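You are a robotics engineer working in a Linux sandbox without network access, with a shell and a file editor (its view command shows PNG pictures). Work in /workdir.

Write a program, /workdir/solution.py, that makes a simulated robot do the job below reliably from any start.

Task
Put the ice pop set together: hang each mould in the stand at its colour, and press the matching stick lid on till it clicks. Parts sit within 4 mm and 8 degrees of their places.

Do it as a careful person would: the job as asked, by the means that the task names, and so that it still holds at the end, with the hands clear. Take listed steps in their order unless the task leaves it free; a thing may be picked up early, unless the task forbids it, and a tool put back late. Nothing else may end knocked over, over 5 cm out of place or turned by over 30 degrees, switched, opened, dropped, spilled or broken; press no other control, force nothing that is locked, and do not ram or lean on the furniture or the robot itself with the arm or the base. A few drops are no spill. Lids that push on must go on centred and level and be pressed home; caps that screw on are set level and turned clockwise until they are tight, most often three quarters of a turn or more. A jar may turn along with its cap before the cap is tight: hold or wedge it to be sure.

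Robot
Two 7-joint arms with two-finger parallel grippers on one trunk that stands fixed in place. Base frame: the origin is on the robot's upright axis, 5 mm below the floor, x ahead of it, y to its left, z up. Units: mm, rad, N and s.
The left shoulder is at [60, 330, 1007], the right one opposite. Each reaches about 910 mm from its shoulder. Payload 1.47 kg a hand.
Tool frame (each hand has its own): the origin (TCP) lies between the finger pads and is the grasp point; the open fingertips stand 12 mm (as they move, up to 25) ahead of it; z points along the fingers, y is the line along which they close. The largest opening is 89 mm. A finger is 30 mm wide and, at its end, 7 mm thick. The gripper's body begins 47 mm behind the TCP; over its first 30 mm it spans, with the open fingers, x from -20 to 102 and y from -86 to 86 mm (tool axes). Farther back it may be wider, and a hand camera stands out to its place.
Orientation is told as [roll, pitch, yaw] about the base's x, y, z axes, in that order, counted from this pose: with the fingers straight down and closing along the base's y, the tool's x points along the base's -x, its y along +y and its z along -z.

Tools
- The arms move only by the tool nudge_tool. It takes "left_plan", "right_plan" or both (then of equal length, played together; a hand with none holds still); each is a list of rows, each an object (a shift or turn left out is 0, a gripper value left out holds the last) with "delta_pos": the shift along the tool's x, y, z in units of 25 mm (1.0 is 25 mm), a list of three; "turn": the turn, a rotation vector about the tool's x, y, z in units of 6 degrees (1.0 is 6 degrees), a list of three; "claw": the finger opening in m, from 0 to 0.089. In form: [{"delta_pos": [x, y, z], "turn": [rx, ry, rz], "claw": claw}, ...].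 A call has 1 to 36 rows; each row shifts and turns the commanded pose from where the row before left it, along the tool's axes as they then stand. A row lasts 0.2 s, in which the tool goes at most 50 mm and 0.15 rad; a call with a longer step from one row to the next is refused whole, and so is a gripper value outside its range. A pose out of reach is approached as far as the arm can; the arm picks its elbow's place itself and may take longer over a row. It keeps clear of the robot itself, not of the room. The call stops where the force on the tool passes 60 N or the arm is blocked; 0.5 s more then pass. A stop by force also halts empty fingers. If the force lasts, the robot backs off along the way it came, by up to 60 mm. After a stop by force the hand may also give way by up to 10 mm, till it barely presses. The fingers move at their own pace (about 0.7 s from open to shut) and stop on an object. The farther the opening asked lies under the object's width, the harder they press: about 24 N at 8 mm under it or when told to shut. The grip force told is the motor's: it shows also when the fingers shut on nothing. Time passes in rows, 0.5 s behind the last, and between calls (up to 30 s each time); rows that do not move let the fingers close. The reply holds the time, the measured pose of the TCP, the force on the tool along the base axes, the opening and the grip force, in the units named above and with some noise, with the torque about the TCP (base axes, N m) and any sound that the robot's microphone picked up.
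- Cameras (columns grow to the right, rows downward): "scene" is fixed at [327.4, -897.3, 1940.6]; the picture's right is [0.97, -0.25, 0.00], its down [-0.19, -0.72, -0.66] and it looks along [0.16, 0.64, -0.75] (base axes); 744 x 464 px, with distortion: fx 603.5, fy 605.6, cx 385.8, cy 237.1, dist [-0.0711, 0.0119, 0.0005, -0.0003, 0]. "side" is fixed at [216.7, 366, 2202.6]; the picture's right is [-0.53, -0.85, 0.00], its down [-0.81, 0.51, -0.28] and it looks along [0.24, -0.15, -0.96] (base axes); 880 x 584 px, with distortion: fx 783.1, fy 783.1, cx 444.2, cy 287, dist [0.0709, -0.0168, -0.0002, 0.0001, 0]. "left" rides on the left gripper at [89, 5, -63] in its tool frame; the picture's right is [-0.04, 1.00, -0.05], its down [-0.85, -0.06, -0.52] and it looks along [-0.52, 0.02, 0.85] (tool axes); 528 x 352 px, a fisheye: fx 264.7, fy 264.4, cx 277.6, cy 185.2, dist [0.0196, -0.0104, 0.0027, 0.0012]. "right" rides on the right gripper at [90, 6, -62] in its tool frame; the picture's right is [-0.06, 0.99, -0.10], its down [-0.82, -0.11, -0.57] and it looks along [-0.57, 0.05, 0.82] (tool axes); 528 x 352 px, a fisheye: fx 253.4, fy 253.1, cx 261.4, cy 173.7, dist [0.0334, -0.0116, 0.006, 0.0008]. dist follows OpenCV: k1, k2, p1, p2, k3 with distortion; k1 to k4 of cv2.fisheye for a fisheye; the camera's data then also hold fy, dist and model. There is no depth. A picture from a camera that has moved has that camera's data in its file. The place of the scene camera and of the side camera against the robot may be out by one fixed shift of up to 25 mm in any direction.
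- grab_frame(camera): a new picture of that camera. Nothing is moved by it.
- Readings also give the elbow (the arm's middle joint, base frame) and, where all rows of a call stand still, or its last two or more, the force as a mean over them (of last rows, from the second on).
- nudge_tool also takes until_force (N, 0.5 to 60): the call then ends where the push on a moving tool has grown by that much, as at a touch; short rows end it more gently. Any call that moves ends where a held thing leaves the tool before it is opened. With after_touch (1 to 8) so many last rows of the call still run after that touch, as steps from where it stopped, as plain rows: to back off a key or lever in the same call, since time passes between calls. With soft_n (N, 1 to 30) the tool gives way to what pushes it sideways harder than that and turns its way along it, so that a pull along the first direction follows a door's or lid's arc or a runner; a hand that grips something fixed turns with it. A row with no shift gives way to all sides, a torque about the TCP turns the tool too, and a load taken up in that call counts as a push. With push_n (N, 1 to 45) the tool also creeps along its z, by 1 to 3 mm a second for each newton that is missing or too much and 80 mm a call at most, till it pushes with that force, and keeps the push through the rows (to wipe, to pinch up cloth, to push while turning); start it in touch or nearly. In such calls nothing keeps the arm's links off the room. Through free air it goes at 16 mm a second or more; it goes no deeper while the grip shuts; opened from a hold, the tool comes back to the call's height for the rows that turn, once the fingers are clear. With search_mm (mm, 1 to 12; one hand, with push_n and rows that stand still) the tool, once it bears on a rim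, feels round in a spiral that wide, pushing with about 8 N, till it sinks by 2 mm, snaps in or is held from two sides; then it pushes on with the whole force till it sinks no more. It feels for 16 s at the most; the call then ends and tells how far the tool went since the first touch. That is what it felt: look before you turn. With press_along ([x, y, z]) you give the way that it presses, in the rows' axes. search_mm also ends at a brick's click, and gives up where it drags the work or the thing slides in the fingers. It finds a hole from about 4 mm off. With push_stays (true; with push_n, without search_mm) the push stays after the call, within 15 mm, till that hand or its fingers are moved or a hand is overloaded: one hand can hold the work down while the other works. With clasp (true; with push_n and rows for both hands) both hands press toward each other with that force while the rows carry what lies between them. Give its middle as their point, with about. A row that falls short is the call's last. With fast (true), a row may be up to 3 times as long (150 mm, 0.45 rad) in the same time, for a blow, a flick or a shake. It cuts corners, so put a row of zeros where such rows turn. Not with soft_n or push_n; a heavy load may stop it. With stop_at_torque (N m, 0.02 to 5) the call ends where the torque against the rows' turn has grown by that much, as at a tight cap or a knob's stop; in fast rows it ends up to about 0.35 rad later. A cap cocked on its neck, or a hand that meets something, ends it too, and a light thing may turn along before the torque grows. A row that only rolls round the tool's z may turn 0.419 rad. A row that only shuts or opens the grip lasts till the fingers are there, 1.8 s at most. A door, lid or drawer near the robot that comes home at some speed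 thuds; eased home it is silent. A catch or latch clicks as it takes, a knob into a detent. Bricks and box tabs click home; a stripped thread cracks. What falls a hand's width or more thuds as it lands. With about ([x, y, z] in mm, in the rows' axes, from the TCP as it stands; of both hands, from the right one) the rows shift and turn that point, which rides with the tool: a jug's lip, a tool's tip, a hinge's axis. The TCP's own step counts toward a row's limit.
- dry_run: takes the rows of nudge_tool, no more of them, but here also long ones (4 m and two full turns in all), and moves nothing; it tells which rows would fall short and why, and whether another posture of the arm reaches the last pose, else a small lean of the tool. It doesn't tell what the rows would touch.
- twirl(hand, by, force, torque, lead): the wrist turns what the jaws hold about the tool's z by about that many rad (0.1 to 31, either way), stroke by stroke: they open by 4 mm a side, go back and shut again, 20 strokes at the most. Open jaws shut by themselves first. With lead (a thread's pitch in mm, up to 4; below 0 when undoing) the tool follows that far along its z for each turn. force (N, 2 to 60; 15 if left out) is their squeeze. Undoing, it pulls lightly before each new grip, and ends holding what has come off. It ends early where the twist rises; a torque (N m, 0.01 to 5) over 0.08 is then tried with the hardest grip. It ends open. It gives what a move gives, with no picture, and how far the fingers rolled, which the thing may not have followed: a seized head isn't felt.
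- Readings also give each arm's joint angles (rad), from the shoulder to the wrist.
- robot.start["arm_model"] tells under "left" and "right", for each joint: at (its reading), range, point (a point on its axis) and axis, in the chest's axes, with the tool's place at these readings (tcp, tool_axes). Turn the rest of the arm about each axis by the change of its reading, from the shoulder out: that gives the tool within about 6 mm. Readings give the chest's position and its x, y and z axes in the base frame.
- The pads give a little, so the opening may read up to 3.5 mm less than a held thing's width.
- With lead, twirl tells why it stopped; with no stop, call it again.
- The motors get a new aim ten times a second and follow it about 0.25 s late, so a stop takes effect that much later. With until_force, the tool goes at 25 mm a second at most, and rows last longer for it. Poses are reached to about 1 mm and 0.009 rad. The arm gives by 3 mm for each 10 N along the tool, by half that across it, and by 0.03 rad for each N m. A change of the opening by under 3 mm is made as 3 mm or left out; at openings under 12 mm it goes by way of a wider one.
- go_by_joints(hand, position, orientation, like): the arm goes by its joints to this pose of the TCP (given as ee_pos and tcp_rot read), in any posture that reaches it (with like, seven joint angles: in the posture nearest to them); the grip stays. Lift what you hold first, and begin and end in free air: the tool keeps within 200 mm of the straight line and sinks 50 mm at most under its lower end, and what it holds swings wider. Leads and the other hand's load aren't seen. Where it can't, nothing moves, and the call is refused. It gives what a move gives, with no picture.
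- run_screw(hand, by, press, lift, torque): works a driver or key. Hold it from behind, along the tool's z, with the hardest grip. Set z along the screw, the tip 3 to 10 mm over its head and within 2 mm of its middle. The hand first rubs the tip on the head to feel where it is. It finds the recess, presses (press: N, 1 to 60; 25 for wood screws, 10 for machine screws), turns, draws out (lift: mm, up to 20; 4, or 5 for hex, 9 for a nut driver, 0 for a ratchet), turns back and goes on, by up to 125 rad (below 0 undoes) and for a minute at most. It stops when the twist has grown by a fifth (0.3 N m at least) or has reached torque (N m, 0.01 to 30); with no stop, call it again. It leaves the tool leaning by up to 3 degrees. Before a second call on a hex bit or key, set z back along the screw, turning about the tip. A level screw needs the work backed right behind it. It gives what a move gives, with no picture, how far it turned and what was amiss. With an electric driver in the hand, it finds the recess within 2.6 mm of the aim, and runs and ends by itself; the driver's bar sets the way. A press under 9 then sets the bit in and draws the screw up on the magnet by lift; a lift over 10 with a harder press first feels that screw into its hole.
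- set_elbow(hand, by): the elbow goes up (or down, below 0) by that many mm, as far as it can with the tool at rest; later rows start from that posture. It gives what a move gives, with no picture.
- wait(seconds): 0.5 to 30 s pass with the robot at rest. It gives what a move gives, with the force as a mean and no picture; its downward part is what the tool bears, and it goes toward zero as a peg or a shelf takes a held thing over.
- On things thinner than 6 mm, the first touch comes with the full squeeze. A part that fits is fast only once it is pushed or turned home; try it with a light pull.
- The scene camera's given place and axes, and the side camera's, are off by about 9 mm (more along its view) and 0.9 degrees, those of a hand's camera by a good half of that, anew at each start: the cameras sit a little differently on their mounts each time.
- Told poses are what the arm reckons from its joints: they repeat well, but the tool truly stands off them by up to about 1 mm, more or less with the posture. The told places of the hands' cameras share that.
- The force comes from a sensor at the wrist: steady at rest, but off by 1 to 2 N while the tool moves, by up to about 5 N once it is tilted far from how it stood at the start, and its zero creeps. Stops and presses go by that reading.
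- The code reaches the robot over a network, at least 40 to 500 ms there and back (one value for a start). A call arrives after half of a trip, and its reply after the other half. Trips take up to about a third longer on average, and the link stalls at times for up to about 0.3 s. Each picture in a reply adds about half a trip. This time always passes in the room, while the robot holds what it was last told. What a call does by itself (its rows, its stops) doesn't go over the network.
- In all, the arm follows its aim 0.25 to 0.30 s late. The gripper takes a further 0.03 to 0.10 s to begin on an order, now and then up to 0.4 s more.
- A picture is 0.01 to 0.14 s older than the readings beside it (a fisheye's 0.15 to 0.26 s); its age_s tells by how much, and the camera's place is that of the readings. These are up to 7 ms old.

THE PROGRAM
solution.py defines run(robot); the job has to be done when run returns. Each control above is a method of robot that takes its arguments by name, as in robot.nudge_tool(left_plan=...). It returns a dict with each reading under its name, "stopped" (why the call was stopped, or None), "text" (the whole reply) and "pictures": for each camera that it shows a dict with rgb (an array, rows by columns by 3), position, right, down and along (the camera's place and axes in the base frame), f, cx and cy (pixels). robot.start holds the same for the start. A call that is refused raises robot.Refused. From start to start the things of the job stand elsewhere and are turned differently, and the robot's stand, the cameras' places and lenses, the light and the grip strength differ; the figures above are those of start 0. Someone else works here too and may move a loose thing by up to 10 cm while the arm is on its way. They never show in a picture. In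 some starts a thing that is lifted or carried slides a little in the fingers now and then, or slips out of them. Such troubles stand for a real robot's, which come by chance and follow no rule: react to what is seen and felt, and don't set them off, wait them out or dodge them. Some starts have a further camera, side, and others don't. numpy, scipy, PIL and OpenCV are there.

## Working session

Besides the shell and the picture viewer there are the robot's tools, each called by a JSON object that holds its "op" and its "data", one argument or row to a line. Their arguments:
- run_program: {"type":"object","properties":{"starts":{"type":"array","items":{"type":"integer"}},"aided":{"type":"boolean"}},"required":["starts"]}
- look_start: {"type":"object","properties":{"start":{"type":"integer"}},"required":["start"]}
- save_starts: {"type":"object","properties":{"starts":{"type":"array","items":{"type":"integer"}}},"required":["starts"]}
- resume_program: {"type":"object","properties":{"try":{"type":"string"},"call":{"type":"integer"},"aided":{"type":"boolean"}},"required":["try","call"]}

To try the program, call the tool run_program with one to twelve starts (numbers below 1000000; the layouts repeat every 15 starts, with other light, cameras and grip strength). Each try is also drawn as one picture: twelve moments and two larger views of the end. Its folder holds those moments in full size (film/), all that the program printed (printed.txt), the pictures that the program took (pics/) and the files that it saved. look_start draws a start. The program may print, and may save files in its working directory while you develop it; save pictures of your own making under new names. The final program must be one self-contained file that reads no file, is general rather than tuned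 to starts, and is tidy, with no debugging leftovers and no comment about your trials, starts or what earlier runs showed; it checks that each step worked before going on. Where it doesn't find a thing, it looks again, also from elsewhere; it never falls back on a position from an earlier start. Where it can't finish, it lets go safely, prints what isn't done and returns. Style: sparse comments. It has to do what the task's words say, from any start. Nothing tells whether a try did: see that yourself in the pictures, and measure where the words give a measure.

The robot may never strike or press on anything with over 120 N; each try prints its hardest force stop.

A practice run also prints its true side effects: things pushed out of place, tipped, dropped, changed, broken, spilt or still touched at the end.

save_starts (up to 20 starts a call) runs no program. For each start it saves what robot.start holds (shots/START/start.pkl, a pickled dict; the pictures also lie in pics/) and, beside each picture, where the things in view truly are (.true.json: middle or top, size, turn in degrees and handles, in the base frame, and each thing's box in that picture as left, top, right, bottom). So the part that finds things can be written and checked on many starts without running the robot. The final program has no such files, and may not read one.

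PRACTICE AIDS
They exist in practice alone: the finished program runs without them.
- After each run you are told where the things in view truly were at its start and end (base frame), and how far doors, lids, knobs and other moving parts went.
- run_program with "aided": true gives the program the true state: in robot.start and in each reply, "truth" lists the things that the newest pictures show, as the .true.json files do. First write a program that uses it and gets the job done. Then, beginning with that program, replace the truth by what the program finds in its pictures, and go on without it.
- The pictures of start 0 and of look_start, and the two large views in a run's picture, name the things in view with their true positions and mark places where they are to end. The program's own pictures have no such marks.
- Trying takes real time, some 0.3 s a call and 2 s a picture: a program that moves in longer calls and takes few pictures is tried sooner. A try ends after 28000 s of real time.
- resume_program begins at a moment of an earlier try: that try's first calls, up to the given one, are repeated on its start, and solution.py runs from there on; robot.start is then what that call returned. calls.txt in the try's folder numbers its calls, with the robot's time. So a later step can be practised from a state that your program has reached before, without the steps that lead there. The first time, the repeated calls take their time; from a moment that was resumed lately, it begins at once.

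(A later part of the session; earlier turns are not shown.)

View /workdir/view/a.png

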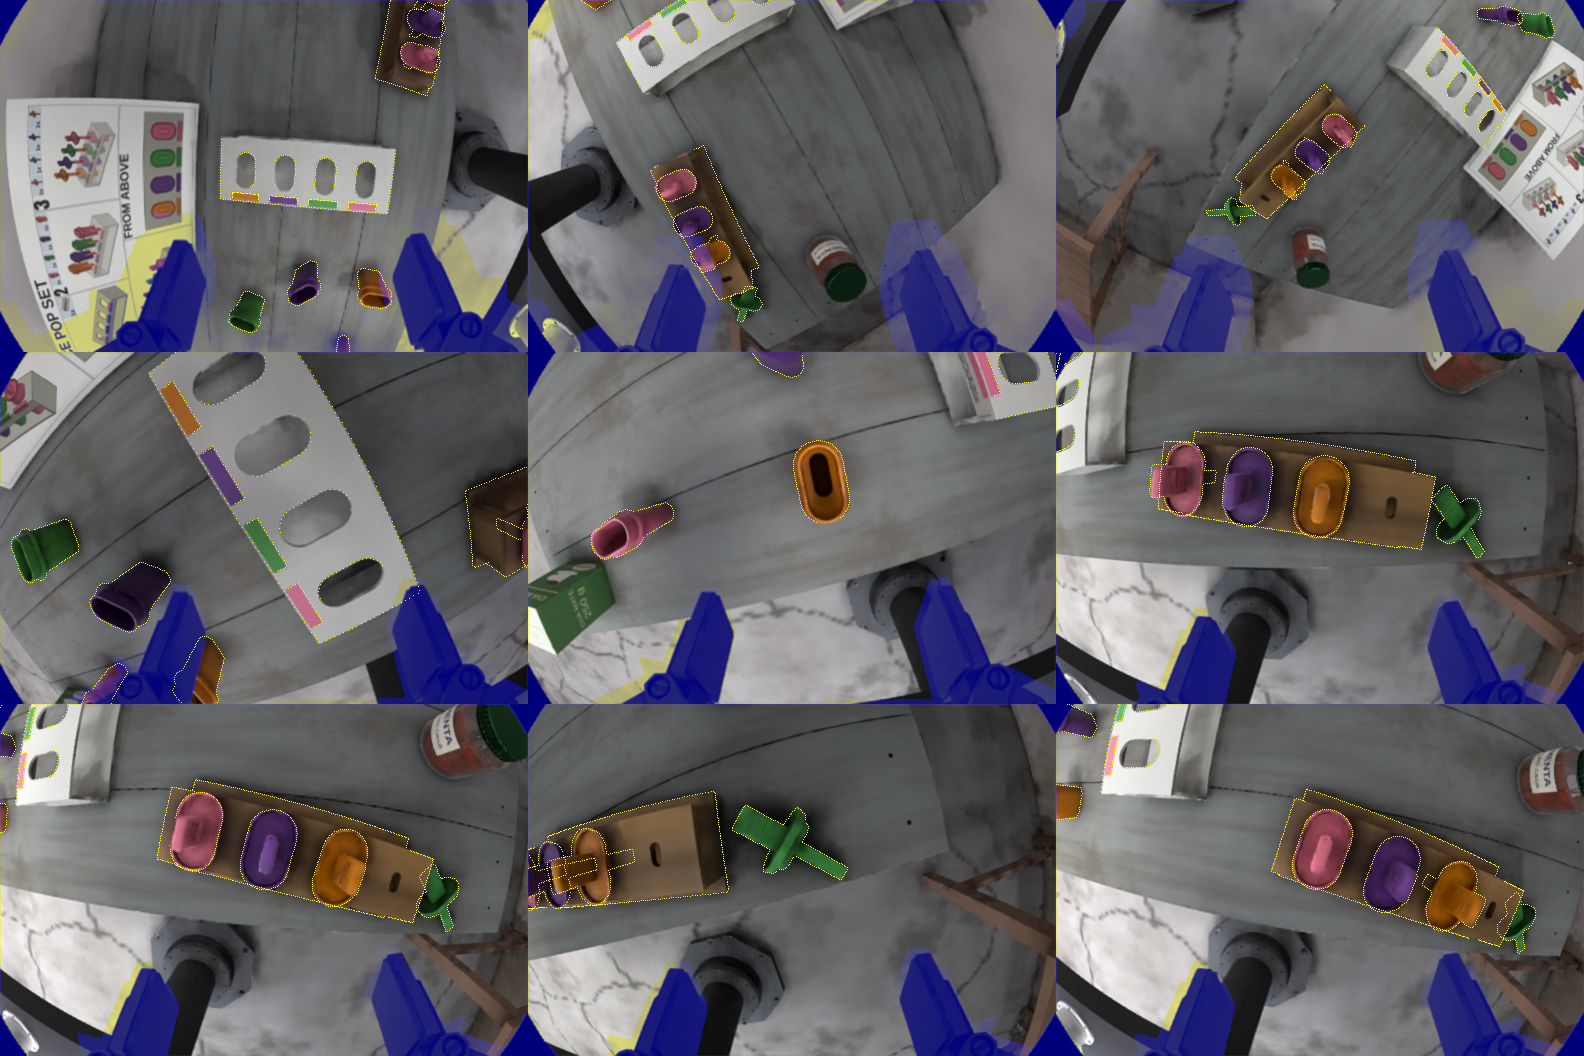

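```bash
cd /workdir && ls -la src dev && cat src/10_geom.py src/20_kin.py src/30_shapes.py
```

```text
dev:
total 56
drwxr-xr-x 2 agent agent 4096 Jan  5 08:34 .
drwxr-xr-x 9 agent agent 4096 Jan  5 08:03 ..
-rw-r--r-- 1 agent agent 5968 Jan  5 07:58 base.py
-rw-r--r-- 1 agent agent 6366 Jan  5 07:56 dims.py
-rw-r--r-- 1 agent agent  556 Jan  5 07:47 kin0.py
-rw-r--r-- 1 agent agent 1404 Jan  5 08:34 lib.py
-rw-r--r-- 1 agent agent  686 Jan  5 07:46 mont.py
-rw-r--r-- 1 agent agent 2243 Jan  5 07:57 rect.py
-rw-r--r-- 1 agent agent  718 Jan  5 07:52 show.py
-rw-r--r-- 1 agent agent 3481 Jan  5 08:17 survey_run.py
-rw-r--r-- 1 agent agent 2017 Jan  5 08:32 t.py
-rw-r--r-- 1 agent agent 1656 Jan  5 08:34 t_vis.py

src:
total 52
drwxr-xr-x 2 agent agent  4096 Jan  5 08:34 .
drwxr-xr-x 9 agent agent  4096 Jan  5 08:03 ..
-rw-r--r-- 1 agent agent  2324 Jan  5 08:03 10_geom.py
-rw-r--r-- 1 agent agent  4493 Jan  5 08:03 20_kin.py
-rw-r--r-- 1 agent agent  5775 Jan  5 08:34 30_shapes.py
-rw-r--r-- 1 agent agent  7058 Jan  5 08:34 40_vision.py
-rw-r--r-- 1 agent agent 13054 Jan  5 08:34 45_sight.py
"""Puts the ice pop set together: moulds into the stand, then stick lids onto the moulds."""
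import itertools

import cv2
import numpy as np
from scipy import ndimage
from scipy.spatial.transform import Rotation

HANDS = ("left", "right")
OTHER = {"left": "right", "right": "left"}
SIDE = {"left": 1, "right": -1}
COLOURS = ("orange", "purple", "green", "pink")
EX, EY, UP = np.eye(3)
TOOL_DOWN = np.diag([-1.0, 1.0, -1.0])


class Trouble(Exception):
    """A step did not work out and has to be planned anew."""


# ---------------------------------------------------------------- geometry

def norm(v):
    return np.sqrt(dot(v, v))


def dot(a, b):
    return np.einsum("...i,...i->...", a, b)


def unit(v):
    v = np.asarray(v, float)
    return v / np.maximum(norm(v), 1e-9)[..., None]


def rot(vector):
    return Rotation.from_rotvec(vector).as_matrix()


def rotvec(matrix):
    return Rotation.from_matrix(matrix).as_rotvec()


def frame(axes=np.eye(3), origin=(0, 0, 0)):
    axes, origin = np.asarray(axes, float), np.asarray(origin, float)
    pose = np.zeros(np.broadcast_shapes(axes.shape[:-2], origin.shape[:-1]) + (4, 4))
    pose[..., :3, :3], pose[..., :3, 3], pose[..., 3, 3] = axes, origin, 1
    return pose


def inverse(pose):
    return np.linalg.inv(pose)


def apply(pose, points):
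    return points @ np.swapaxes(pose[..., :3, :3], -1, -2) + pose[..., None, :3, 3]


def shifted(pose, by):
    return frame(pose[..., :3, :3], pose[..., :3, 3] + by)


def gap(a, b):
    """Distance and angle between two poses."""
    return norm(a[:3, 3] - b[:3, 3]), norm(rotvec(a[:3, :3].T @ b[:3, :3]))


def swing(a, b):
    """The shortest rotation that takes direction a to direction b."""
    axis = np.cross(a, b)
    return rot(unit(axis) * np.arctan2(norm(axis), dot(a, b))[..., None])


def leaning(azimuth, lean):
    """Tool axes with the camera side toward azimuth and the fingers leaning that way."""
    out = np.array([np.cos(azimuth), np.sin(azimuth), 0])
    z, x = out * np.sin(lean) - UP * np.cos(lean), out * np.cos(lean) + UP * np.sin(lean)
    return np.stack([x, np.cross(z, x), z], 1)


def grid(*axes):
    return np.stack(np.meshgrid(*axes, indexing="ij"), -1).reshape(-1, len(axes)).astype(float)


def ramp(x, start, end):
    return np.clip((x - start) / (end - start), 0, 1)


# ---------------------------------------------------------------- kinematics

class Arm:
    """Forward and inverse kinematics of one arm, from the robot's own arm model."""

    def __init__(self, start, hand):
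        model = start["arm_model"][hand]
        chest = np.array(start["chest position"], float)
        self.limits = np.array(model["range"])
        self.points, self.axes = np.array(model["point"]) + chest, unit(model["axis"])
        self.tool = frame(np.array(model["tool_axes"]).T, model["tcp"] + chest)
        links = self.links(-np.array([model["at"]]))[:, 0]
        self.points = np.array([apply(link, p[None])[0] for link, p in zip(links, self.points)])
        self.axes = np.round([link[:3, :3] @ a for link, a in zip(links, self.axes)])
        self.tool = links[-1] @ self.tool
        self.tool[:3, :3] = np.round(self.tool[:3, :3])
        self.shoulder = self.points[0]

    def links(self, joints):
        pose, out = frame(), []
        for point, axis, angle in zip(self.points, self.axes, joints.T):
            turn = rot(angle[:, None] * axis)
            pose = pose @ frame(turn, point - turn @ point)
            out.append(pose)
        return np.array(out)

    def forward(self, joints):
        """Tool poses, and spheres (centres, radii) that cover the arm behind the hand."""
        links = self.links(joints)
        elbow, wrist = (apply(links[i], self.points[i][None]) for i in (3, 5))
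        bend = apply(links[3], np.array([[self.points[5][0], *self.points[3][1:]]]) + 70 * UP)
        centres = [self.shoulder + (elbow - self.shoulder) * t for t in (0.4, 0.7, 1)]
        centres += [bend + (wrist - bend) * t for t in np.linspace(0, 1, 6)]
        radii = np.array([75, 75, 80, 60, 55, 60, 75, 80, 80.0])
        return links[-1] @ self.tool, np.concatenate(centres, 1), radii

    def solve(self, poses):
        """Joint angles with the elbow up, and a cost of each posture (inf: out of reach)."""
        upper, fore = self.points[3] - self.shoulder, self.points[5] - self.points[3]
        offset, _, length = abs(self.tool[:3, 3] - self.points[5])
        a, b = norm(upper), norm(fore)
        x, y, z, tcp = (poses[:, None, :3, i] for i in range(4))
        flange = tcp - length * z - self.shoulder
        ahead = unit(flange - z * dot(flange, z)[..., None])
        spin = np.tile(np.radians([0, 4, -4, 10, -10, 18, -18, 28, -28, 42, -42, 60, -60, 85, -85]), 2)
        branch = np.repeat([1, -1], len(spin) // 2)
        u = ahead * np.cos(spin)[:, None] + np.cross(z, ahead) * np.sin(spin)[:, None]
        reach = norm(flange - offset * u)
        line = (flange - offset * u) / reach[..., None]
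        d = np.clip(reach, 150, a + b - 1)
        at_shoulder = np.arccos((a * a + d * d - b * b) / (2 * a * d)) + np.arctan2(upper[0], upper[2])
        at_wrist = np.arccos((b * b + d * d - a * a) / (2 * b * d)) - np.arctan2(fore[0], fore[2])
        along, across = dot(line, z), dot(line, u)
        ratio = np.cos(at_wrist) / np.hypot(along, across)
        q6 = np.arctan2(across, along) + branch * np.arccos(np.clip(ratio, -1, 1))
        forearm = np.cos(q6)[..., None] * z + np.sin(q6)[..., None] * u
        hinge, pitch = unit(np.cross(line, forearm)), np.cross(u, z)
        q5 = np.arctan2(dot(np.cross(hinge, pitch), forearm), dot(hinge, pitch))
        q7 = np.arctan2(-dot(u, y), dot(u, x))
        swivel = np.arccos(np.clip(dot(hinge, unit(np.cross(UP, line))), -1, 1))
        cost = (0.6 * swivel ** 2 + 0.1 * q5 ** 2 + 0.02 * q7 ** 2 + ramp(abs(q7), 2.1, 2.7)
                + 1.5 * ramp(reach, a + b - 55, a + b - 5) ** 2 + 0.5 * ramp(q6, 0.3, -0.5))
        cost[(ratio > 1) | (reach > a + b - 5) | (reach < 270) | (swivel > 1.0) | (abs(q5) > 1.9)
             | (abs(q7) > 2.7) | (q6 < -0.7) | (q6 > 2.6)] = np.inf
        best = np.arange(len(poses)), cost.argmin(1)
        line, hinge, lift = line[best], hinge[best], at_shoulder[best][:, None]
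        humerus = line * np.cos(lift) - np.cross(hinge, line) * np.sin(lift)
        level = unit(np.cross(UP, humerus))
        sign = np.where(dot(level, hinge) < 0, -1, 1)
        level *= sign[:, None]
        q1, q2 = np.arctan2(-level[:, 0], level[:, 1]), sign * np.arccos(np.clip(humerus[:, 2], -1, 1))
        q3 = np.arctan2(dot(np.cross(level, hinge), humerus), dot(level, hinge))
        joints = np.stack([q1, q2, q3, (at_shoulder + at_wrist)[best], q5[best], q6[best], q7[best]], 1)
        return joints * self.axes.sum(1), cost[best]


# ---------------------------------------------------------------- shapes
# Sizes are nominal; the size of the set at hand is measured as one common factor.

RIM, COLLAR, COLLAR_TOP = 86.25, 68.3, 71.3
STICK, PLUG, TRAY, HANDLE = 59.0, 7.1, 7.6, 47.2
PLATE = np.array([123.5, 46.35, 76.2])
SLOTS = 56.55 * np.array([-1.5, -0.5, 0.5, 1.5])
HOLE, LABEL, LABEL_Y = (14.1, 26.15), (20.35, 5.15), -39.3


def oval(half, z, corners=7):
    """Outline of an oval with straight sides along y, anticlockwise."""
    t = np.linspace(0, np.pi, 2 * corners - 1)
    end = np.c_[half[0] * np.cos(t), half[1] - half[0] + half[0] * np.sin(t)]
    return np.c_[np.r_[end, -end], np.full(2 * len(t), z)]


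def rectangle(half, z):
    return np.array([[1, -1, 1], [1, 1, 1], [-1, 1, 1], [-1, -1, 1]]) * [half[0], half[1], z]


class Solid:
    """A box, or an oval that tapers, between two heights."""

    def __init__(self, low, high, half, top=None, at=(0, 0)):
        self.low, self.high, self.round, self.at = low, high, top is not None, np.array([*at, 0.0])
        self.half, self.top = np.array(half, float), np.array(top if self.round else half, float)
        outline = oval if self.round else rectangle
        self.corners = np.r_[outline(self.half, low), outline(self.top, high)] + self.at

    def distance(self, points):
        z = points[..., 2]
        half = self.half + (self.top - self.half) * ramp(z, self.low, self.high)[..., None]
        radius = half[..., 0] * self.round
        q = abs(points[..., :2] - self.at[:2]) - half + radius[..., None]
        side = norm(np.maximum(q, 0)) + np.minimum(np.maximum(q[..., 0], q[..., 1]), 0) - radius
        end = np.maximum(self.low - z, z - self.high)
        return np.hypot(np.maximum(side, 0), np.maximum(end, 0)) + np.minimum(np.maximum(side, end), 0)

    def skin(self, spacing):
        low, high = np.split(self.corners, 2)
        rings = np.linspace(low, high, 2 + int((self.high - self.low) / spacing))
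        return np.concatenate([along_outline(ring, spacing)[0] for ring in rings])


def along_outline(corners, spacing, measure=None):
    """Evenly spaced points and their tangents on a closed polygon, and where on its sides they lie."""
    measure = corners if measure is None else measure
    lengths = norm(np.roll(measure, -1, 0) - measure) + 1e-9
    ends = np.cumsum(lengths)
    count = max(4, int(ends[-1] / spacing))
    at = (np.arange(count) + 0.5) * ends[-1] / count
    side = np.searchsorted(ends, at)
    t = (1 - (ends[side] - at) / lengths[side])[:, None]
    step = np.roll(corners, -1, 0)[side] - corners[side]
    return corners[side] + step * t, unit(step), measure[side] * (1 - t) + np.roll(measure, -1, 0)[side] * t


class Shape:
    def __init__(self, spacing, *solids):
        self.solids = solids
        self.skin = np.concatenate([solid.skin(spacing) for solid in solids])
        self.middle = np.array([0, 0, (self.skin[:, 2].min() + self.skin[:, 2].max()) / 2])
        self.radius = norm(self.skin - self.middle).max()

    def distance(self, points):
        return np.min([solid.distance(points) for solid in self.solids], 0)


SHAPES = {
    "mould": Shape(11, Solid(0.7, RIM, (10.85, 23.1), (13.8, 26.1)),
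                   Solid(COLLAR, COLLAR_TOP, (17.45, 29.75), (17.45, 29.75))),
    "lid": Shape(8, Solid(-STICK, -PLUG, (1.6, 6.5), (1.6, 6.5)), Solid(-PLUG, 0, (8.9, 20.8), (12.4, 25)),
                 Solid(0, TRAY, (16.2, 28.2), (18.2, 30.5)), Solid(2, HANDLE, (3.8, 11.5), (3.8, 11.5))),
    "stand": Shape(15, Solid(72, PLATE[2], PLATE[:2]), Solid(0, 4, PLATE[:2]),
                   Solid(52, 72, (PLATE[0], 2), at=(0, 2 - PLATE[1])),
                   *(Solid(4, 72, (2, PLATE[1]), at=(s * (PLATE[0] - 2), 0)) for s in (1, -1))),
    "rest": Shape(15, Solid(0, 8, (118.2, 46.4)), Solid(57.5, 65.7, (118.2, 31)),
                  *(Solid(8, 57.5, (5, 31), at=(s * 113.2, 0)) for s in (1, -1))),
}


def tip_ahead(opening):
    """How far the fingertips stand ahead of the TCP."""
    return np.sqrt(55 ** 2 - (opening / 2 - 9) ** 2) - 30


def hand_spheres(opening):
    """Spheres (x, y, z, radius) that fill the hand, in tool axes."""
    y, tip = opening / 2, tip_ahead(opening)
    link = np.arcsin((y - 9) / 55) + 0.42
    knee = np.array([0, 35 + 50 * np.sin(link), 50 * np.cos(link) - 91, 8])
    outer = np.array([0, y + 26, tip - 61, 9])
    finger = np.r_[grid([-11.5, -4, 4, 11.5], [y + 3.5], tip - np.array([3.5, 10, 17, 25, 33]), [3.5]),
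                   grid([-14, 14], [y + 1, y + 6], [tip - 1], [1]),
                   grid([-4, 4], [y + 7], tip - np.array([15, 25, 35]), [6.5]),
                   grid([-7, 7], [y + 11], [tip - 46], [9]),
                   [[0, y + 18, tip - 53, 9], outer, knee]]
    body = np.r_[grid([0], [-30, 0, 30], [-68], [22]), grid([-14, 14], [-44, -15, 15, 44], [-55], [8]),
                 grid([0], [-22, 22], [-95], [30]), grid([0], [-12, 12], [-130], [36]),
                 grid([0], [0], [-165, -205, -245], [44]), grid([-46], [-8, 8], [-90, -110], [14]),
                 [[0, -42, -165, 14], [92, 5, -82, 23], [70, 3, -102, 9], [50, 2, -116, 9]]]
    return np.r_[finger, finger * [1, -1, 1, 1], body]


class Thing:
    """A part of the set, the stand or the rest, with its pose as last seen."""

    def __init__(self, kind, colour, pose=None):
        self.kind, self.colour, self.pose = kind, colour, pose
        self.shape = SHAPES[kind]
        self.level = kind in ("stand", "rest")
        self.match = 0.0
        self.order = COLOURS

    def at(self, pose):
        twin = Thing(self.kind, self.colour, pose)
        twin.order = self.order
        return twin

    def __str__(self):
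        return self.kind if self.kind in ("stand", "rest") else f"{self.colour} {self.kind}"
```

```bash
cd /workdir && cat src/40_vision.py src/45_sight.py
```

```text
# ---------------------------------------------------------------- pictures

# hue from, hue to (degrees), least saturation
HUES = {"orange": (3, 39, 0.5), "purple": (248, 298, 0.2), "green": (88, 142, 0.22),
        "pink": (-45, 1, 0.24), "wood": (8, 42, 0.2)}


class View:
    """One picture of a hand camera, split up by colour."""

    def __init__(self, picture, hand, tool, opening, offsets):
        self.hand, self.tool, self.offsets = hand, tool, offsets
        axes = Rotation.from_matrix(np.stack([picture[k] for k in ("right", "down", "along")], 1))
        self.told = frame(axes.as_matrix(), picture["position"])
        self.focal, self.centre = np.array([picture["f"], picture["fy"]]), np.array([picture["cx"], picture["cy"]])
        self.lens = np.r_[picture["dist"][3::-1], 1]
        raw = cv2.GaussianBlur(picture["rgb"].astype(np.float32), (0, 0), 0.6)
        self.open = self.unblocked(raw, opening)
        sample = raw[::3, ::3][self.open[::3, ::3]] + 1
        for spread in (1, 0.1):
            shares = sample / sample.mean(1, keepdims=True)
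            cast = np.median(shares, 0)
            sample = sample[abs(shares - cast).max(1) <= max(spread, abs(shares - cast).max(1).min())]
        self.rgb = (raw / np.median(sample / sample.mean(1, keepdims=True), 0)).astype(np.float32)
        hue = (cv2.cvtColor(self.rgb / 255, cv2.COLOR_RGB2HSV)[..., 0] + 60) % 360 - 60
        self.grey = self.rgb.mean(2)
        self.saturation = np.ptp(self.rgb, axis=2) / (self.rgb.max(2) + 12)
        self.masks = {name: (hue > a) & (hue < b) & (self.saturation > s) for name, (a, b, s) in HUES.items()}
        self.masks["orange"] |= (hue > 3) & (hue < 39) & (self.rgb[..., 0] > 2.6 * self.rgb[..., 2] + 4)
        self.masks["wood"] = ndimage.binary_opening(self.masks["wood"] & ~self.masks["orange"], np.ones((3, 3)))
        self.masks["label"] = np.any([self.masks[c] for c in COLOURS], 0)
        self.masks["white"] = (self.saturation < 0.15) & (self.grey > 1.4 * np.percentile(sample.mean(1), 35))
        self.fields = {}

    @property
    def pose(self):
        return self.told @ self.offsets[self.hand]

    @property
    def eye(self):
        return self.pose[:3, 3]

    def unblocked(self, raw, opening):
        """Where neither the hand nor the edge of the lens is in the way."""
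        rows, columns = np.indices(raw.shape[:2])
        corner = np.hypot(columns - raw.shape[1] / 2, rows - raw.shape[0] / 2) > 0.45 * raw.shape[1]
        blocked = (corner & (raw.max(2) < 6)).astype(np.uint8)
        y, tip = opening / 2, tip_ahead(opening)
        finger = [grid([-15, 15], [y, y + 7], [tip, tip - 44]), grid([-10, 10], [y + 7, y + 13], [tip - 8, tip - 50]),
                  np.r_[grid([-16, 16], [y + 3, y + 18], [tip - 39]), grid([-16, 16], [12, 30], [-76])],
                  np.r_[grid([-8, 8], [y + 18], [tip - 40]), grid([-8, 8], [35, y + 46], [tip - 66, tip - 80])]]
        for box in finger + [box * [1, -1, 1] for box in finger] + [grid([-22, 22], range(-52, 53, 13), [-46, -70])]:
            pixels = self.project(apply(self.tool, box)).astype(np.int32)
            cv2.fillConvexPoly(blocked, cv2.convexHull(pixels), 1)
        blocked = cv2.dilate(blocked, np.ones((5, 5), np.uint8)) > 0
        if np.allclose(self.offsets[self.hand], np.eye(4)):
            blocked = ndimage.maximum_filter(blocked, 25)
        blocked[[0, -1]] = blocked[:, [0, -1]] = True
        return ~blocked

    def local(self, points):
        pose = self.pose
        return (points - pose[:3, 3]) @ pose[:3, :3]

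    def project(self, points):
        local = self.local(points)
        off = np.hypot(local[..., 0], local[..., 1]) + 1e-9
        angle = np.minimum(np.arctan2(off, local[..., 2]), 1.7)
        return local[..., :2] * (angle * np.polyval(self.lens, angle * angle) / off)[..., None] * self.focal + self.centre

    def rays(self, pixels):
        flat = (pixels - self.centre) / self.focal
        angle = bent = norm(flat) + 1e-9
        for _ in range(5):
            angle = bent / np.polyval(self.lens, angle * angle)
        return np.concatenate([flat * (np.sin(angle) / bent)[..., None], np.cos(angle)[..., None]], -1)

    def index(self, pixels):
        """Pixels as an index into the picture; those outside it land on its blocked border."""
        whole = np.rint(pixels).astype(int)
        return np.clip(whole[..., 1], 0, self.open.shape[0] - 1), np.clip(whole[..., 0], 0, self.open.shape[1] - 1)

    def shows(self, points):
        return self.open[self.index(self.project(points))]

    def nearness(self, colour):
        """Distance in pixels to the nearest pixel of a colour."""
        if colour not in self.fields:
            self.fields[colour] = cv2.distanceTransform((~self.masks[colour]).astype(np.uint8), cv2.DIST_L2, 3)
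        return self.fields[colour]

    def edges(self, points, tangents, colour, span):
        """Looks across an outline for where a colour ends.

        Gives the planes through the edges found (camera axes), their distance from the
        outline in pixels (inf: none found) and whether each point is in sight."""
        pixels = self.project(points)
        along = unit(self.project(points + 0.05 * tangents) - pixels)
        out = along[:, ::-1] * [-1, 1]
        steps = np.arange(-span - 3, span + 3.1, 0.5)
        lines = (pixels[:, None] + out[:, None] * steps[:, None]).astype(np.float32)
        profile = cv2.remap(self.rgb, lines[..., 0], lines[..., 1], cv2.INTER_LINEAR)
        index, rows = self.index(lines), np.arange(len(points))[:, None]
        level = np.log(profile.mean(2) + 10) if colour == "white" else self.masks[colour][index].astype(float)
        drop = ndimage.correlate1d(level, np.r_[1, 2, 2, 2, 0, -2, -2, -2, -1] / 7, axis=1)
        at = (drop * (1 - 0.5 * abs(steps) / span))[:, 6:-6].argmax(1)[:, None] + 6
        found = drop[rows, at][:, 0] > (0.06 if colour == "white" else 0.55)
        for _ in range(2):
            window = profile[rows, at + np.arange(-4, 5)]
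            inner, outer = window[:, :2].mean(1), window[:, -2:].mean(1)
            back = unit(outer + 10)
            axis = np.ones_like(inner) if colour == "white" else inner - back * dot(inner, back)[:, None]
            signal = dot(window - outer[:, None], axis[:, None])
            peak = signal[:, :4].argmax(1)[:, None]
            full = np.maximum(signal[:, :2].mean(1, keepdims=True), 0.9 * signal[rows, peak])
            share = np.where(np.arange(9) <= peak, 1, np.clip(signal / np.maximum(full, 1e-3), 0, 1))
            offset = steps[at[:, 0]] + (share.sum(1) - 4.5) / 2
            at = np.clip(np.rint((offset - steps[0]) * 2).astype(int), 4, len(steps) - 5)[:, None]
        free = self.open[index]
        found &= free[rows, at + [-3, 3]].all(1)
        edge = pixels + out * offset[:, None]
        planes = unit(np.cross(self.rays(edge), self.rays(edge + along)))
        middle = len(steps) // 2
        return planes, np.where(found, abs(offset), np.inf), free[:, middle - 3] & free[:, middle + 3]


# ---------------------------------------------------------------- finding things

class Sight:
    """Fits the shapes to pictures, and learns the cameras' offsets, the set's size and the table's height."""

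    def __init__(self):
        self.offsets = {hand: frame() for hand in HANDS}
        self.scale, self.table = 1.0, None
        self.random = np.random.default_rng(0)

    def place(self, thing, points):
        return apply(thing.pose, np.asarray(points, float) * self.scale)

    def middle(self, thing):
        return self.place(thing, thing.shape.middle[None])[0]

    def silhouette(self, thing, view):
        toward = unit(self.middle(thing) - view.eye)
        axes = swing(view.pose[:3, 2], toward) @ view.pose[:3, :3]
        hulls = []
        for solid in thing.shape.solids:
            corners = self.place(thing, solid.corners)
            local = (corners - view.eye) @ axes
            flat = local[:, :2] / np.maximum(local[:, 2:], 5) * view.focal[0]
            order = cv2.convexHull(flat.astype(np.float32), clockwise=True, returnPoints=False)[:, 0]
            hulls.append((corners[order], flat[order]))
        pieces = [along_outline(corners, 2.0, flat) for corners, flat in hulls]
        owner = np.concatenate([np.full(len(piece[0]), i) for i, piece in enumerate(pieces)])
        points, tangents, spots = (np.concatenate(column) for column in zip(*pieces))
        keep = np.ones(len(points), bool)
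        for i, (_, flat) in enumerate(hulls):
            out = unit(np.roll(flat, -1, 0) - flat)[:, ::-1] * [-1, 1]
            keep &= (owner == i) | ((spots @ out.T - dot(flat, out)).max(1) > 0.3)
        return [(points[keep], tangents[keep], thing.colour)]

    def stand_outlines(self, stand, view):
        eye = apply(inverse(stand.pose), view.eye[None])[0] / self.scale

        def facing(points, tangents):
            return dot(np.cross(tangents, UP), unit(eye - points))

        points, tangents, _ = along_outline(rectangle(PLATE, PLATE[2]), 4)
        lines = [(points, tangents, facing(points, tangents) < 0, "white")]
        for x, colour in zip(SLOTS, stand.order):
            points, tangents, _ = along_outline(oval(HOLE, PLATE[2])[::-1] + x * EX, 3)
            lines.append((points, tangents, facing(points, tangents) < 0.1, "white"))
            points, tangents, _ = along_outline(rectangle(LABEL, PLATE[2]) + [x, LABEL_Y, 0], 2)
            lines.append((points, tangents, points[:, 1] > LABEL_Y - 3, colour))
        return [(self.place(stand, p[keep]), t[keep] @ stand.pose[:3, :3].T, colour) for p, t, keep, colour in lines]

    def measure(self, thing, view, span):
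        """Outline points, the edges found for them and how far off these lie, for the points in sight."""
        outlines = (self.stand_outlines if thing.kind == "stand" else self.silhouette)(thing, view)
        found = [(p, *view.edges(p, t, colour, span)) for p, t, colour in outlines if len(p)]
        if not found:
            return np.zeros((0, 3)), np.zeros((0, 3)), np.zeros(0)
        points, planes, off, seen = (np.concatenate(column) for column in zip(*found))
        return points[seen], planes[seen], off[seen]

    def evidence(self, thing, view, span):
        """Normal equations for shift, turn, scale, camera shift and camera turn from one picture."""
        distance = norm(self.middle(thing) - view.eye)
        span = np.clip(np.rint(span * view.focal[0] / distance), 2, 22)
        points, planes, off = self.measure(thing, view, span)
        near = 1.0 + 0.35 * view.focal[0] / distance
        tally = np.array([(off < near).sum(), len(off)]) * np.sqrt(distance)
        points, planes, off = (column[np.isfinite(off)] for column in (points, planes, off))
        local, arm, pull = view.local(points), points - thing.pose[:3, 3], planes @ view.pose[:3, :3].T
        rows = np.c_[pull, np.cross(arm, pull), dot(arm, pull), -planes, np.cross(planes, local), dot(planes, local)]
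        rows *= (view.focal[0] / norm(local) / (1 + (off / (0.5 * span)) ** 2))[:, None]
        normal = rows.T @ rows
        # each picture's own pose is a little uncertain
        slack = np.eye(3) / (0.2 + 0.0015 * distance) ** 2
        return normal - normal[:, :3] @ np.linalg.solve(normal[:3, :3] + slack, normal[:3]), tally

    def adjust(self, things, views, spans=(9, 5, 3, 2), calibrate=False, slack=None):
        """Moves things till their outlines lie on the edges in the pictures.

        slack: pose axes and the shifts and turns along them that are likely."""
        anchors = [thing.pose for thing in things]
        shared = 6 * len(things)
        for span in spans:
            system = np.zeros((shared + 15, shared + 15))

            def prior(columns, error, sigma, mix=None):
                rows = np.zeros((len(error), len(system)))
                rows[:, columns], rows[:, -1] = np.eye(len(error)) if mix is None else mix, error
                rows /= np.reshape(sigma, (-1, 1))
                system[:] += rows.T @ rows

            for i, (thing, anchor) in enumerate(zip(things, anchors)):
                own, tally = 6 * i + np.arange(6), np.array([0, 300.0])
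                for view in self.showing(thing, views):
                    normal, count = self.evidence(thing, view, span)
                    columns = np.r_[own, shared, shared + 2 + 6 * HANDS.index(view.hand) + np.arange(6), -1]
                    system[np.ix_(columns, columns)] += normal
                    tally += count
                thing.match = tally[0] / tally[1]
                prior(own, np.zeros(6), [span] * 3 + [span / 40] * 3)
                if slack is not None:
                    moved = np.r_[thing.pose[:3, 3] - anchor[:3, 3], rotvec(thing.pose[:3, :3] @ anchor[:3, :3].T)]
                    mix = np.kron(np.eye(2), slack[0][:3, :3].T)
                    prior(own, mix @ moved, slack[1], mix)
                if thing.level:
                    prior(own[3:5], np.cross(UP, thing.pose[:3, 2])[:2], 0.003)
                    prior([own[2], shared + 1], [thing.pose[2, 3] - self.table], 0.7, [[1, -1]])
            prior([shared, shared + 1], [0, 0], [0.02, 5])
            for i, hand in enumerate(HANDS):
                offset = self.offsets[hand]
                prior(shared + 2 + 6 * i + np.arange(6), np.r_[offset[:3, 3], rotvec(offset[:3, :3])], [4] * 3 + [0.008] * 3)
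            size = len(system) - 1 if calibrate else shared
            step = -np.linalg.solve(system[:size, :size], system[:size, -1])
            for thing, (shift, turn) in zip(things, step[:shared].reshape(-1, 2, 3)):
                thing.pose = frame(rot(turn) @ thing.pose[:3, :3], thing.pose[:3, 3] + shift)
            if calibrate:
                self.scale, self.table = self.scale * (1 + step[shared]), self.table + step[shared + 1]
                for hand, (shift, turn) in zip(HANDS, step[shared + 2:].reshape(-1, 2, 3)):
                    self.offsets[hand] = self.offsets[hand] @ frame(rot(turn), shift)

    def showing(self, thing, views):
        skin = self.place(thing, thing.shape.skin[::7])
        return [v for v in views if norm(v.eye - skin.mean(0)) < 750 and v.shows(skin).mean() > 0.15]

    def spots(self, colour, views, low, high, most=7):
        """Places in a box where the pictures agree on a colour."""
        axes = [np.arange(a, b + 1, 8) for a, b in zip(low, high)]
        points, shape = grid(*axes).astype(np.float32), [len(a) for a in axes]
        hits, seen = np.zeros(len(points)), np.zeros(len(points))
        for view in views:
            key = (tuple(low), tuple(high))
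            if view.fields.get("box", (None,))[0] != key:
                flat = np.ravel_multi_index(view.index(view.project(points)), view.open.shape)
                view.fields["box"] = key, flat.astype(np.int32)
            index = view.fields["box"][1]
            seen += view.open.ravel()[index]
            hits += ((view.nearness(colour) < 2.5) & view.open).ravel()[index]
        votes = ndimage.gaussian_filter((ramp(hits / (seen + 0.5), 0.35, 0.8) * (hits > 1)).reshape(shape), 1.6)
        peaks = np.flatnonzero((votes == ndimage.maximum_filter(votes, 7)) & (votes > 0.02))
        return points[peaks[np.argsort(-votes.ravel()[peaks])][:most]].astype(float)

    def misfit(self, poses, marks, views):
        """How far, in mm, marked points of each pose lie from their colours."""
        total, weight = np.full(len(poses), 3.0), 0.5
        for view in views:
            size = norm(poses[:, :3, 3] - view.eye)[:, None] / view.focal[0]
            for points, colour in marks:
                index = view.index(view.project(apply(poses, points * self.scale)))
                far = view.nearness(colour)[index] * size
                total += (12 * far / (far + 8) * view.open[index]).mean(1)
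                weight = weight + view.open[index].mean(1)
        return total / weight

    def climb(self, poses, marks, views, pivot, level, keep=12):
        """Improves the likeliest poses by trial and gives them, best first."""
        poses = poses[np.argsort(self.misfit(poses, marks, views))[:keep]]
        pivot = frame(origin=pivot * self.scale)
        for size in (7, 6, 5, 4, 3, 2.5, 2, 1.5):
            trial = self.random.normal(size=(len(poses), 24, 2, 3)) * size * self.random.random((len(poses), 24, 2, 1))
            trial[:, 0] = 0
            turn = trial[:, :, 1] * (UP / 90 if level else 1 / 35)
            turn = rot(turn.reshape(-1, 3)).reshape(len(poses), -1, 3, 3)
            centred = (poses @ pivot)[:, None]
            tried = frame(turn @ centred[..., :3, :3], centred[..., :3, 3] + trial[:, :, 0]) @ inverse(pivot)
            cost = self.misfit(tried.reshape(-1, 4, 4), marks, views).reshape(len(poses), -1)
            poses = tried[np.arange(len(poses)), cost.argmin(1)]
        return poses[np.argsort(cost.min(1))], cost.min()

    def find_stand(self, views, spots):
        top = PLATE[2]
        plate = np.r_[grid([-113, -57, 0, 57, 113], [-30, 0, 38], [top]), grid(SLOTS, [38], [top])]
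        labels = [grid([x - 12, x, x + 12], [LABEL_Y], [top]) for x in SLOTS]
        turns = frame(rot(np.radians(np.arange(0, 360, 10))[:, None] * UP))
        seeds = [shifted(turns, spot) @ frame(origin=-label[1]) for spot in spots for label in labels[1:3]]
        if not seeds:
            return None
        marks = [(plate, "white"), (np.concatenate(labels), "label")]
        found = []
        for pose in self.climb(np.concatenate(seeds), marks, views, top * UP, True)[0][:3]:
            stand = Thing("stand", "white", pose)
            cost = [{c: self.misfit(pose[None], [(label, c)], views)[0] for c in COLOURS} for label in labels]
            stand.order = min(itertools.permutations(COLOURS), key=lambda o: sum(k[c] for k, c in zip(cost, o)))
            stand.level = False
            self.adjust([stand], views)
            stand.level = True
            found.append(stand)
        return max(found, key=lambda stand: stand.match)

    def find(self, thing, views, spots):
        """The best fit of a thing near any of the spots, in whatever way it stands or lies."""
        shape, found = thing.shape, []
        yaws = rot(np.radians(np.arange(0, 360, 15))[:, None] * UP)
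        turns = list(yaws[:12])
        if not thing.level:
            for tilt, roll in itertools.product((25, 50, 78, 106, 135), (0, 45, 90, 135)):
                turns += list(yaws[::1 if roll == 0 else 2] @ rot(np.radians(tilt) * EY) @ rot(np.radians(roll) * UP))
            turns += list(yaws[:12] @ TOOL_DOWN)
        turns = frame(np.array(turns)) @ frame(origin=-shape.middle * self.scale)
        marks = [(shape.skin[np.linspace(0, len(shape.skin) - 1, 60).astype(int)], thing.colour)]
        for spot in spots:
            near = [v for v in views if v.shows(spot[None])[0]]
            near = sorted(near, key=lambda v: norm(v.eye - spot) + 20 * v.nearness(thing.colour)[v.index(v.project(spot))])[:6]
            if len(near) < 2:
                continue
            poses, cost = self.climb(shifted(turns, spot), marks, near, shape.middle, thing.level)
            if cost > 3.5:
                continue
            tried = []
            for pose in poses:
                if len(tried) < 3 and not any(pose[:3, 2] @ p[:3, 2] > 0.9 and abs(pose[:3, 0] @ p[:3, 0]) > 0.85 for p in tried):
                    tried.append(pose)
            flip = frame(TOOL_DOWN, 2 * shape.middle * self.scale if thing.kind == "mould" else 0 * UP)
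            for pose in tried + ([] if thing.level else [tried[0] @ flip]):
                found.append(thing.at(pose))
                self.adjust(found[-1:], near)
        best = max(found, key=lambda twin: twin.match, default=thing.at(None))
        if best.pose is not None:
            self.adjust([best], sorted(self.showing(best, views), key=lambda v: -self.agreement(best, v))[:6], (4, 3, 2))
        return best

    def agreement(self, thing, view):
        hits, points = self.evidence(thing, view, 3)[1]
        return hits / (points + 300)
```

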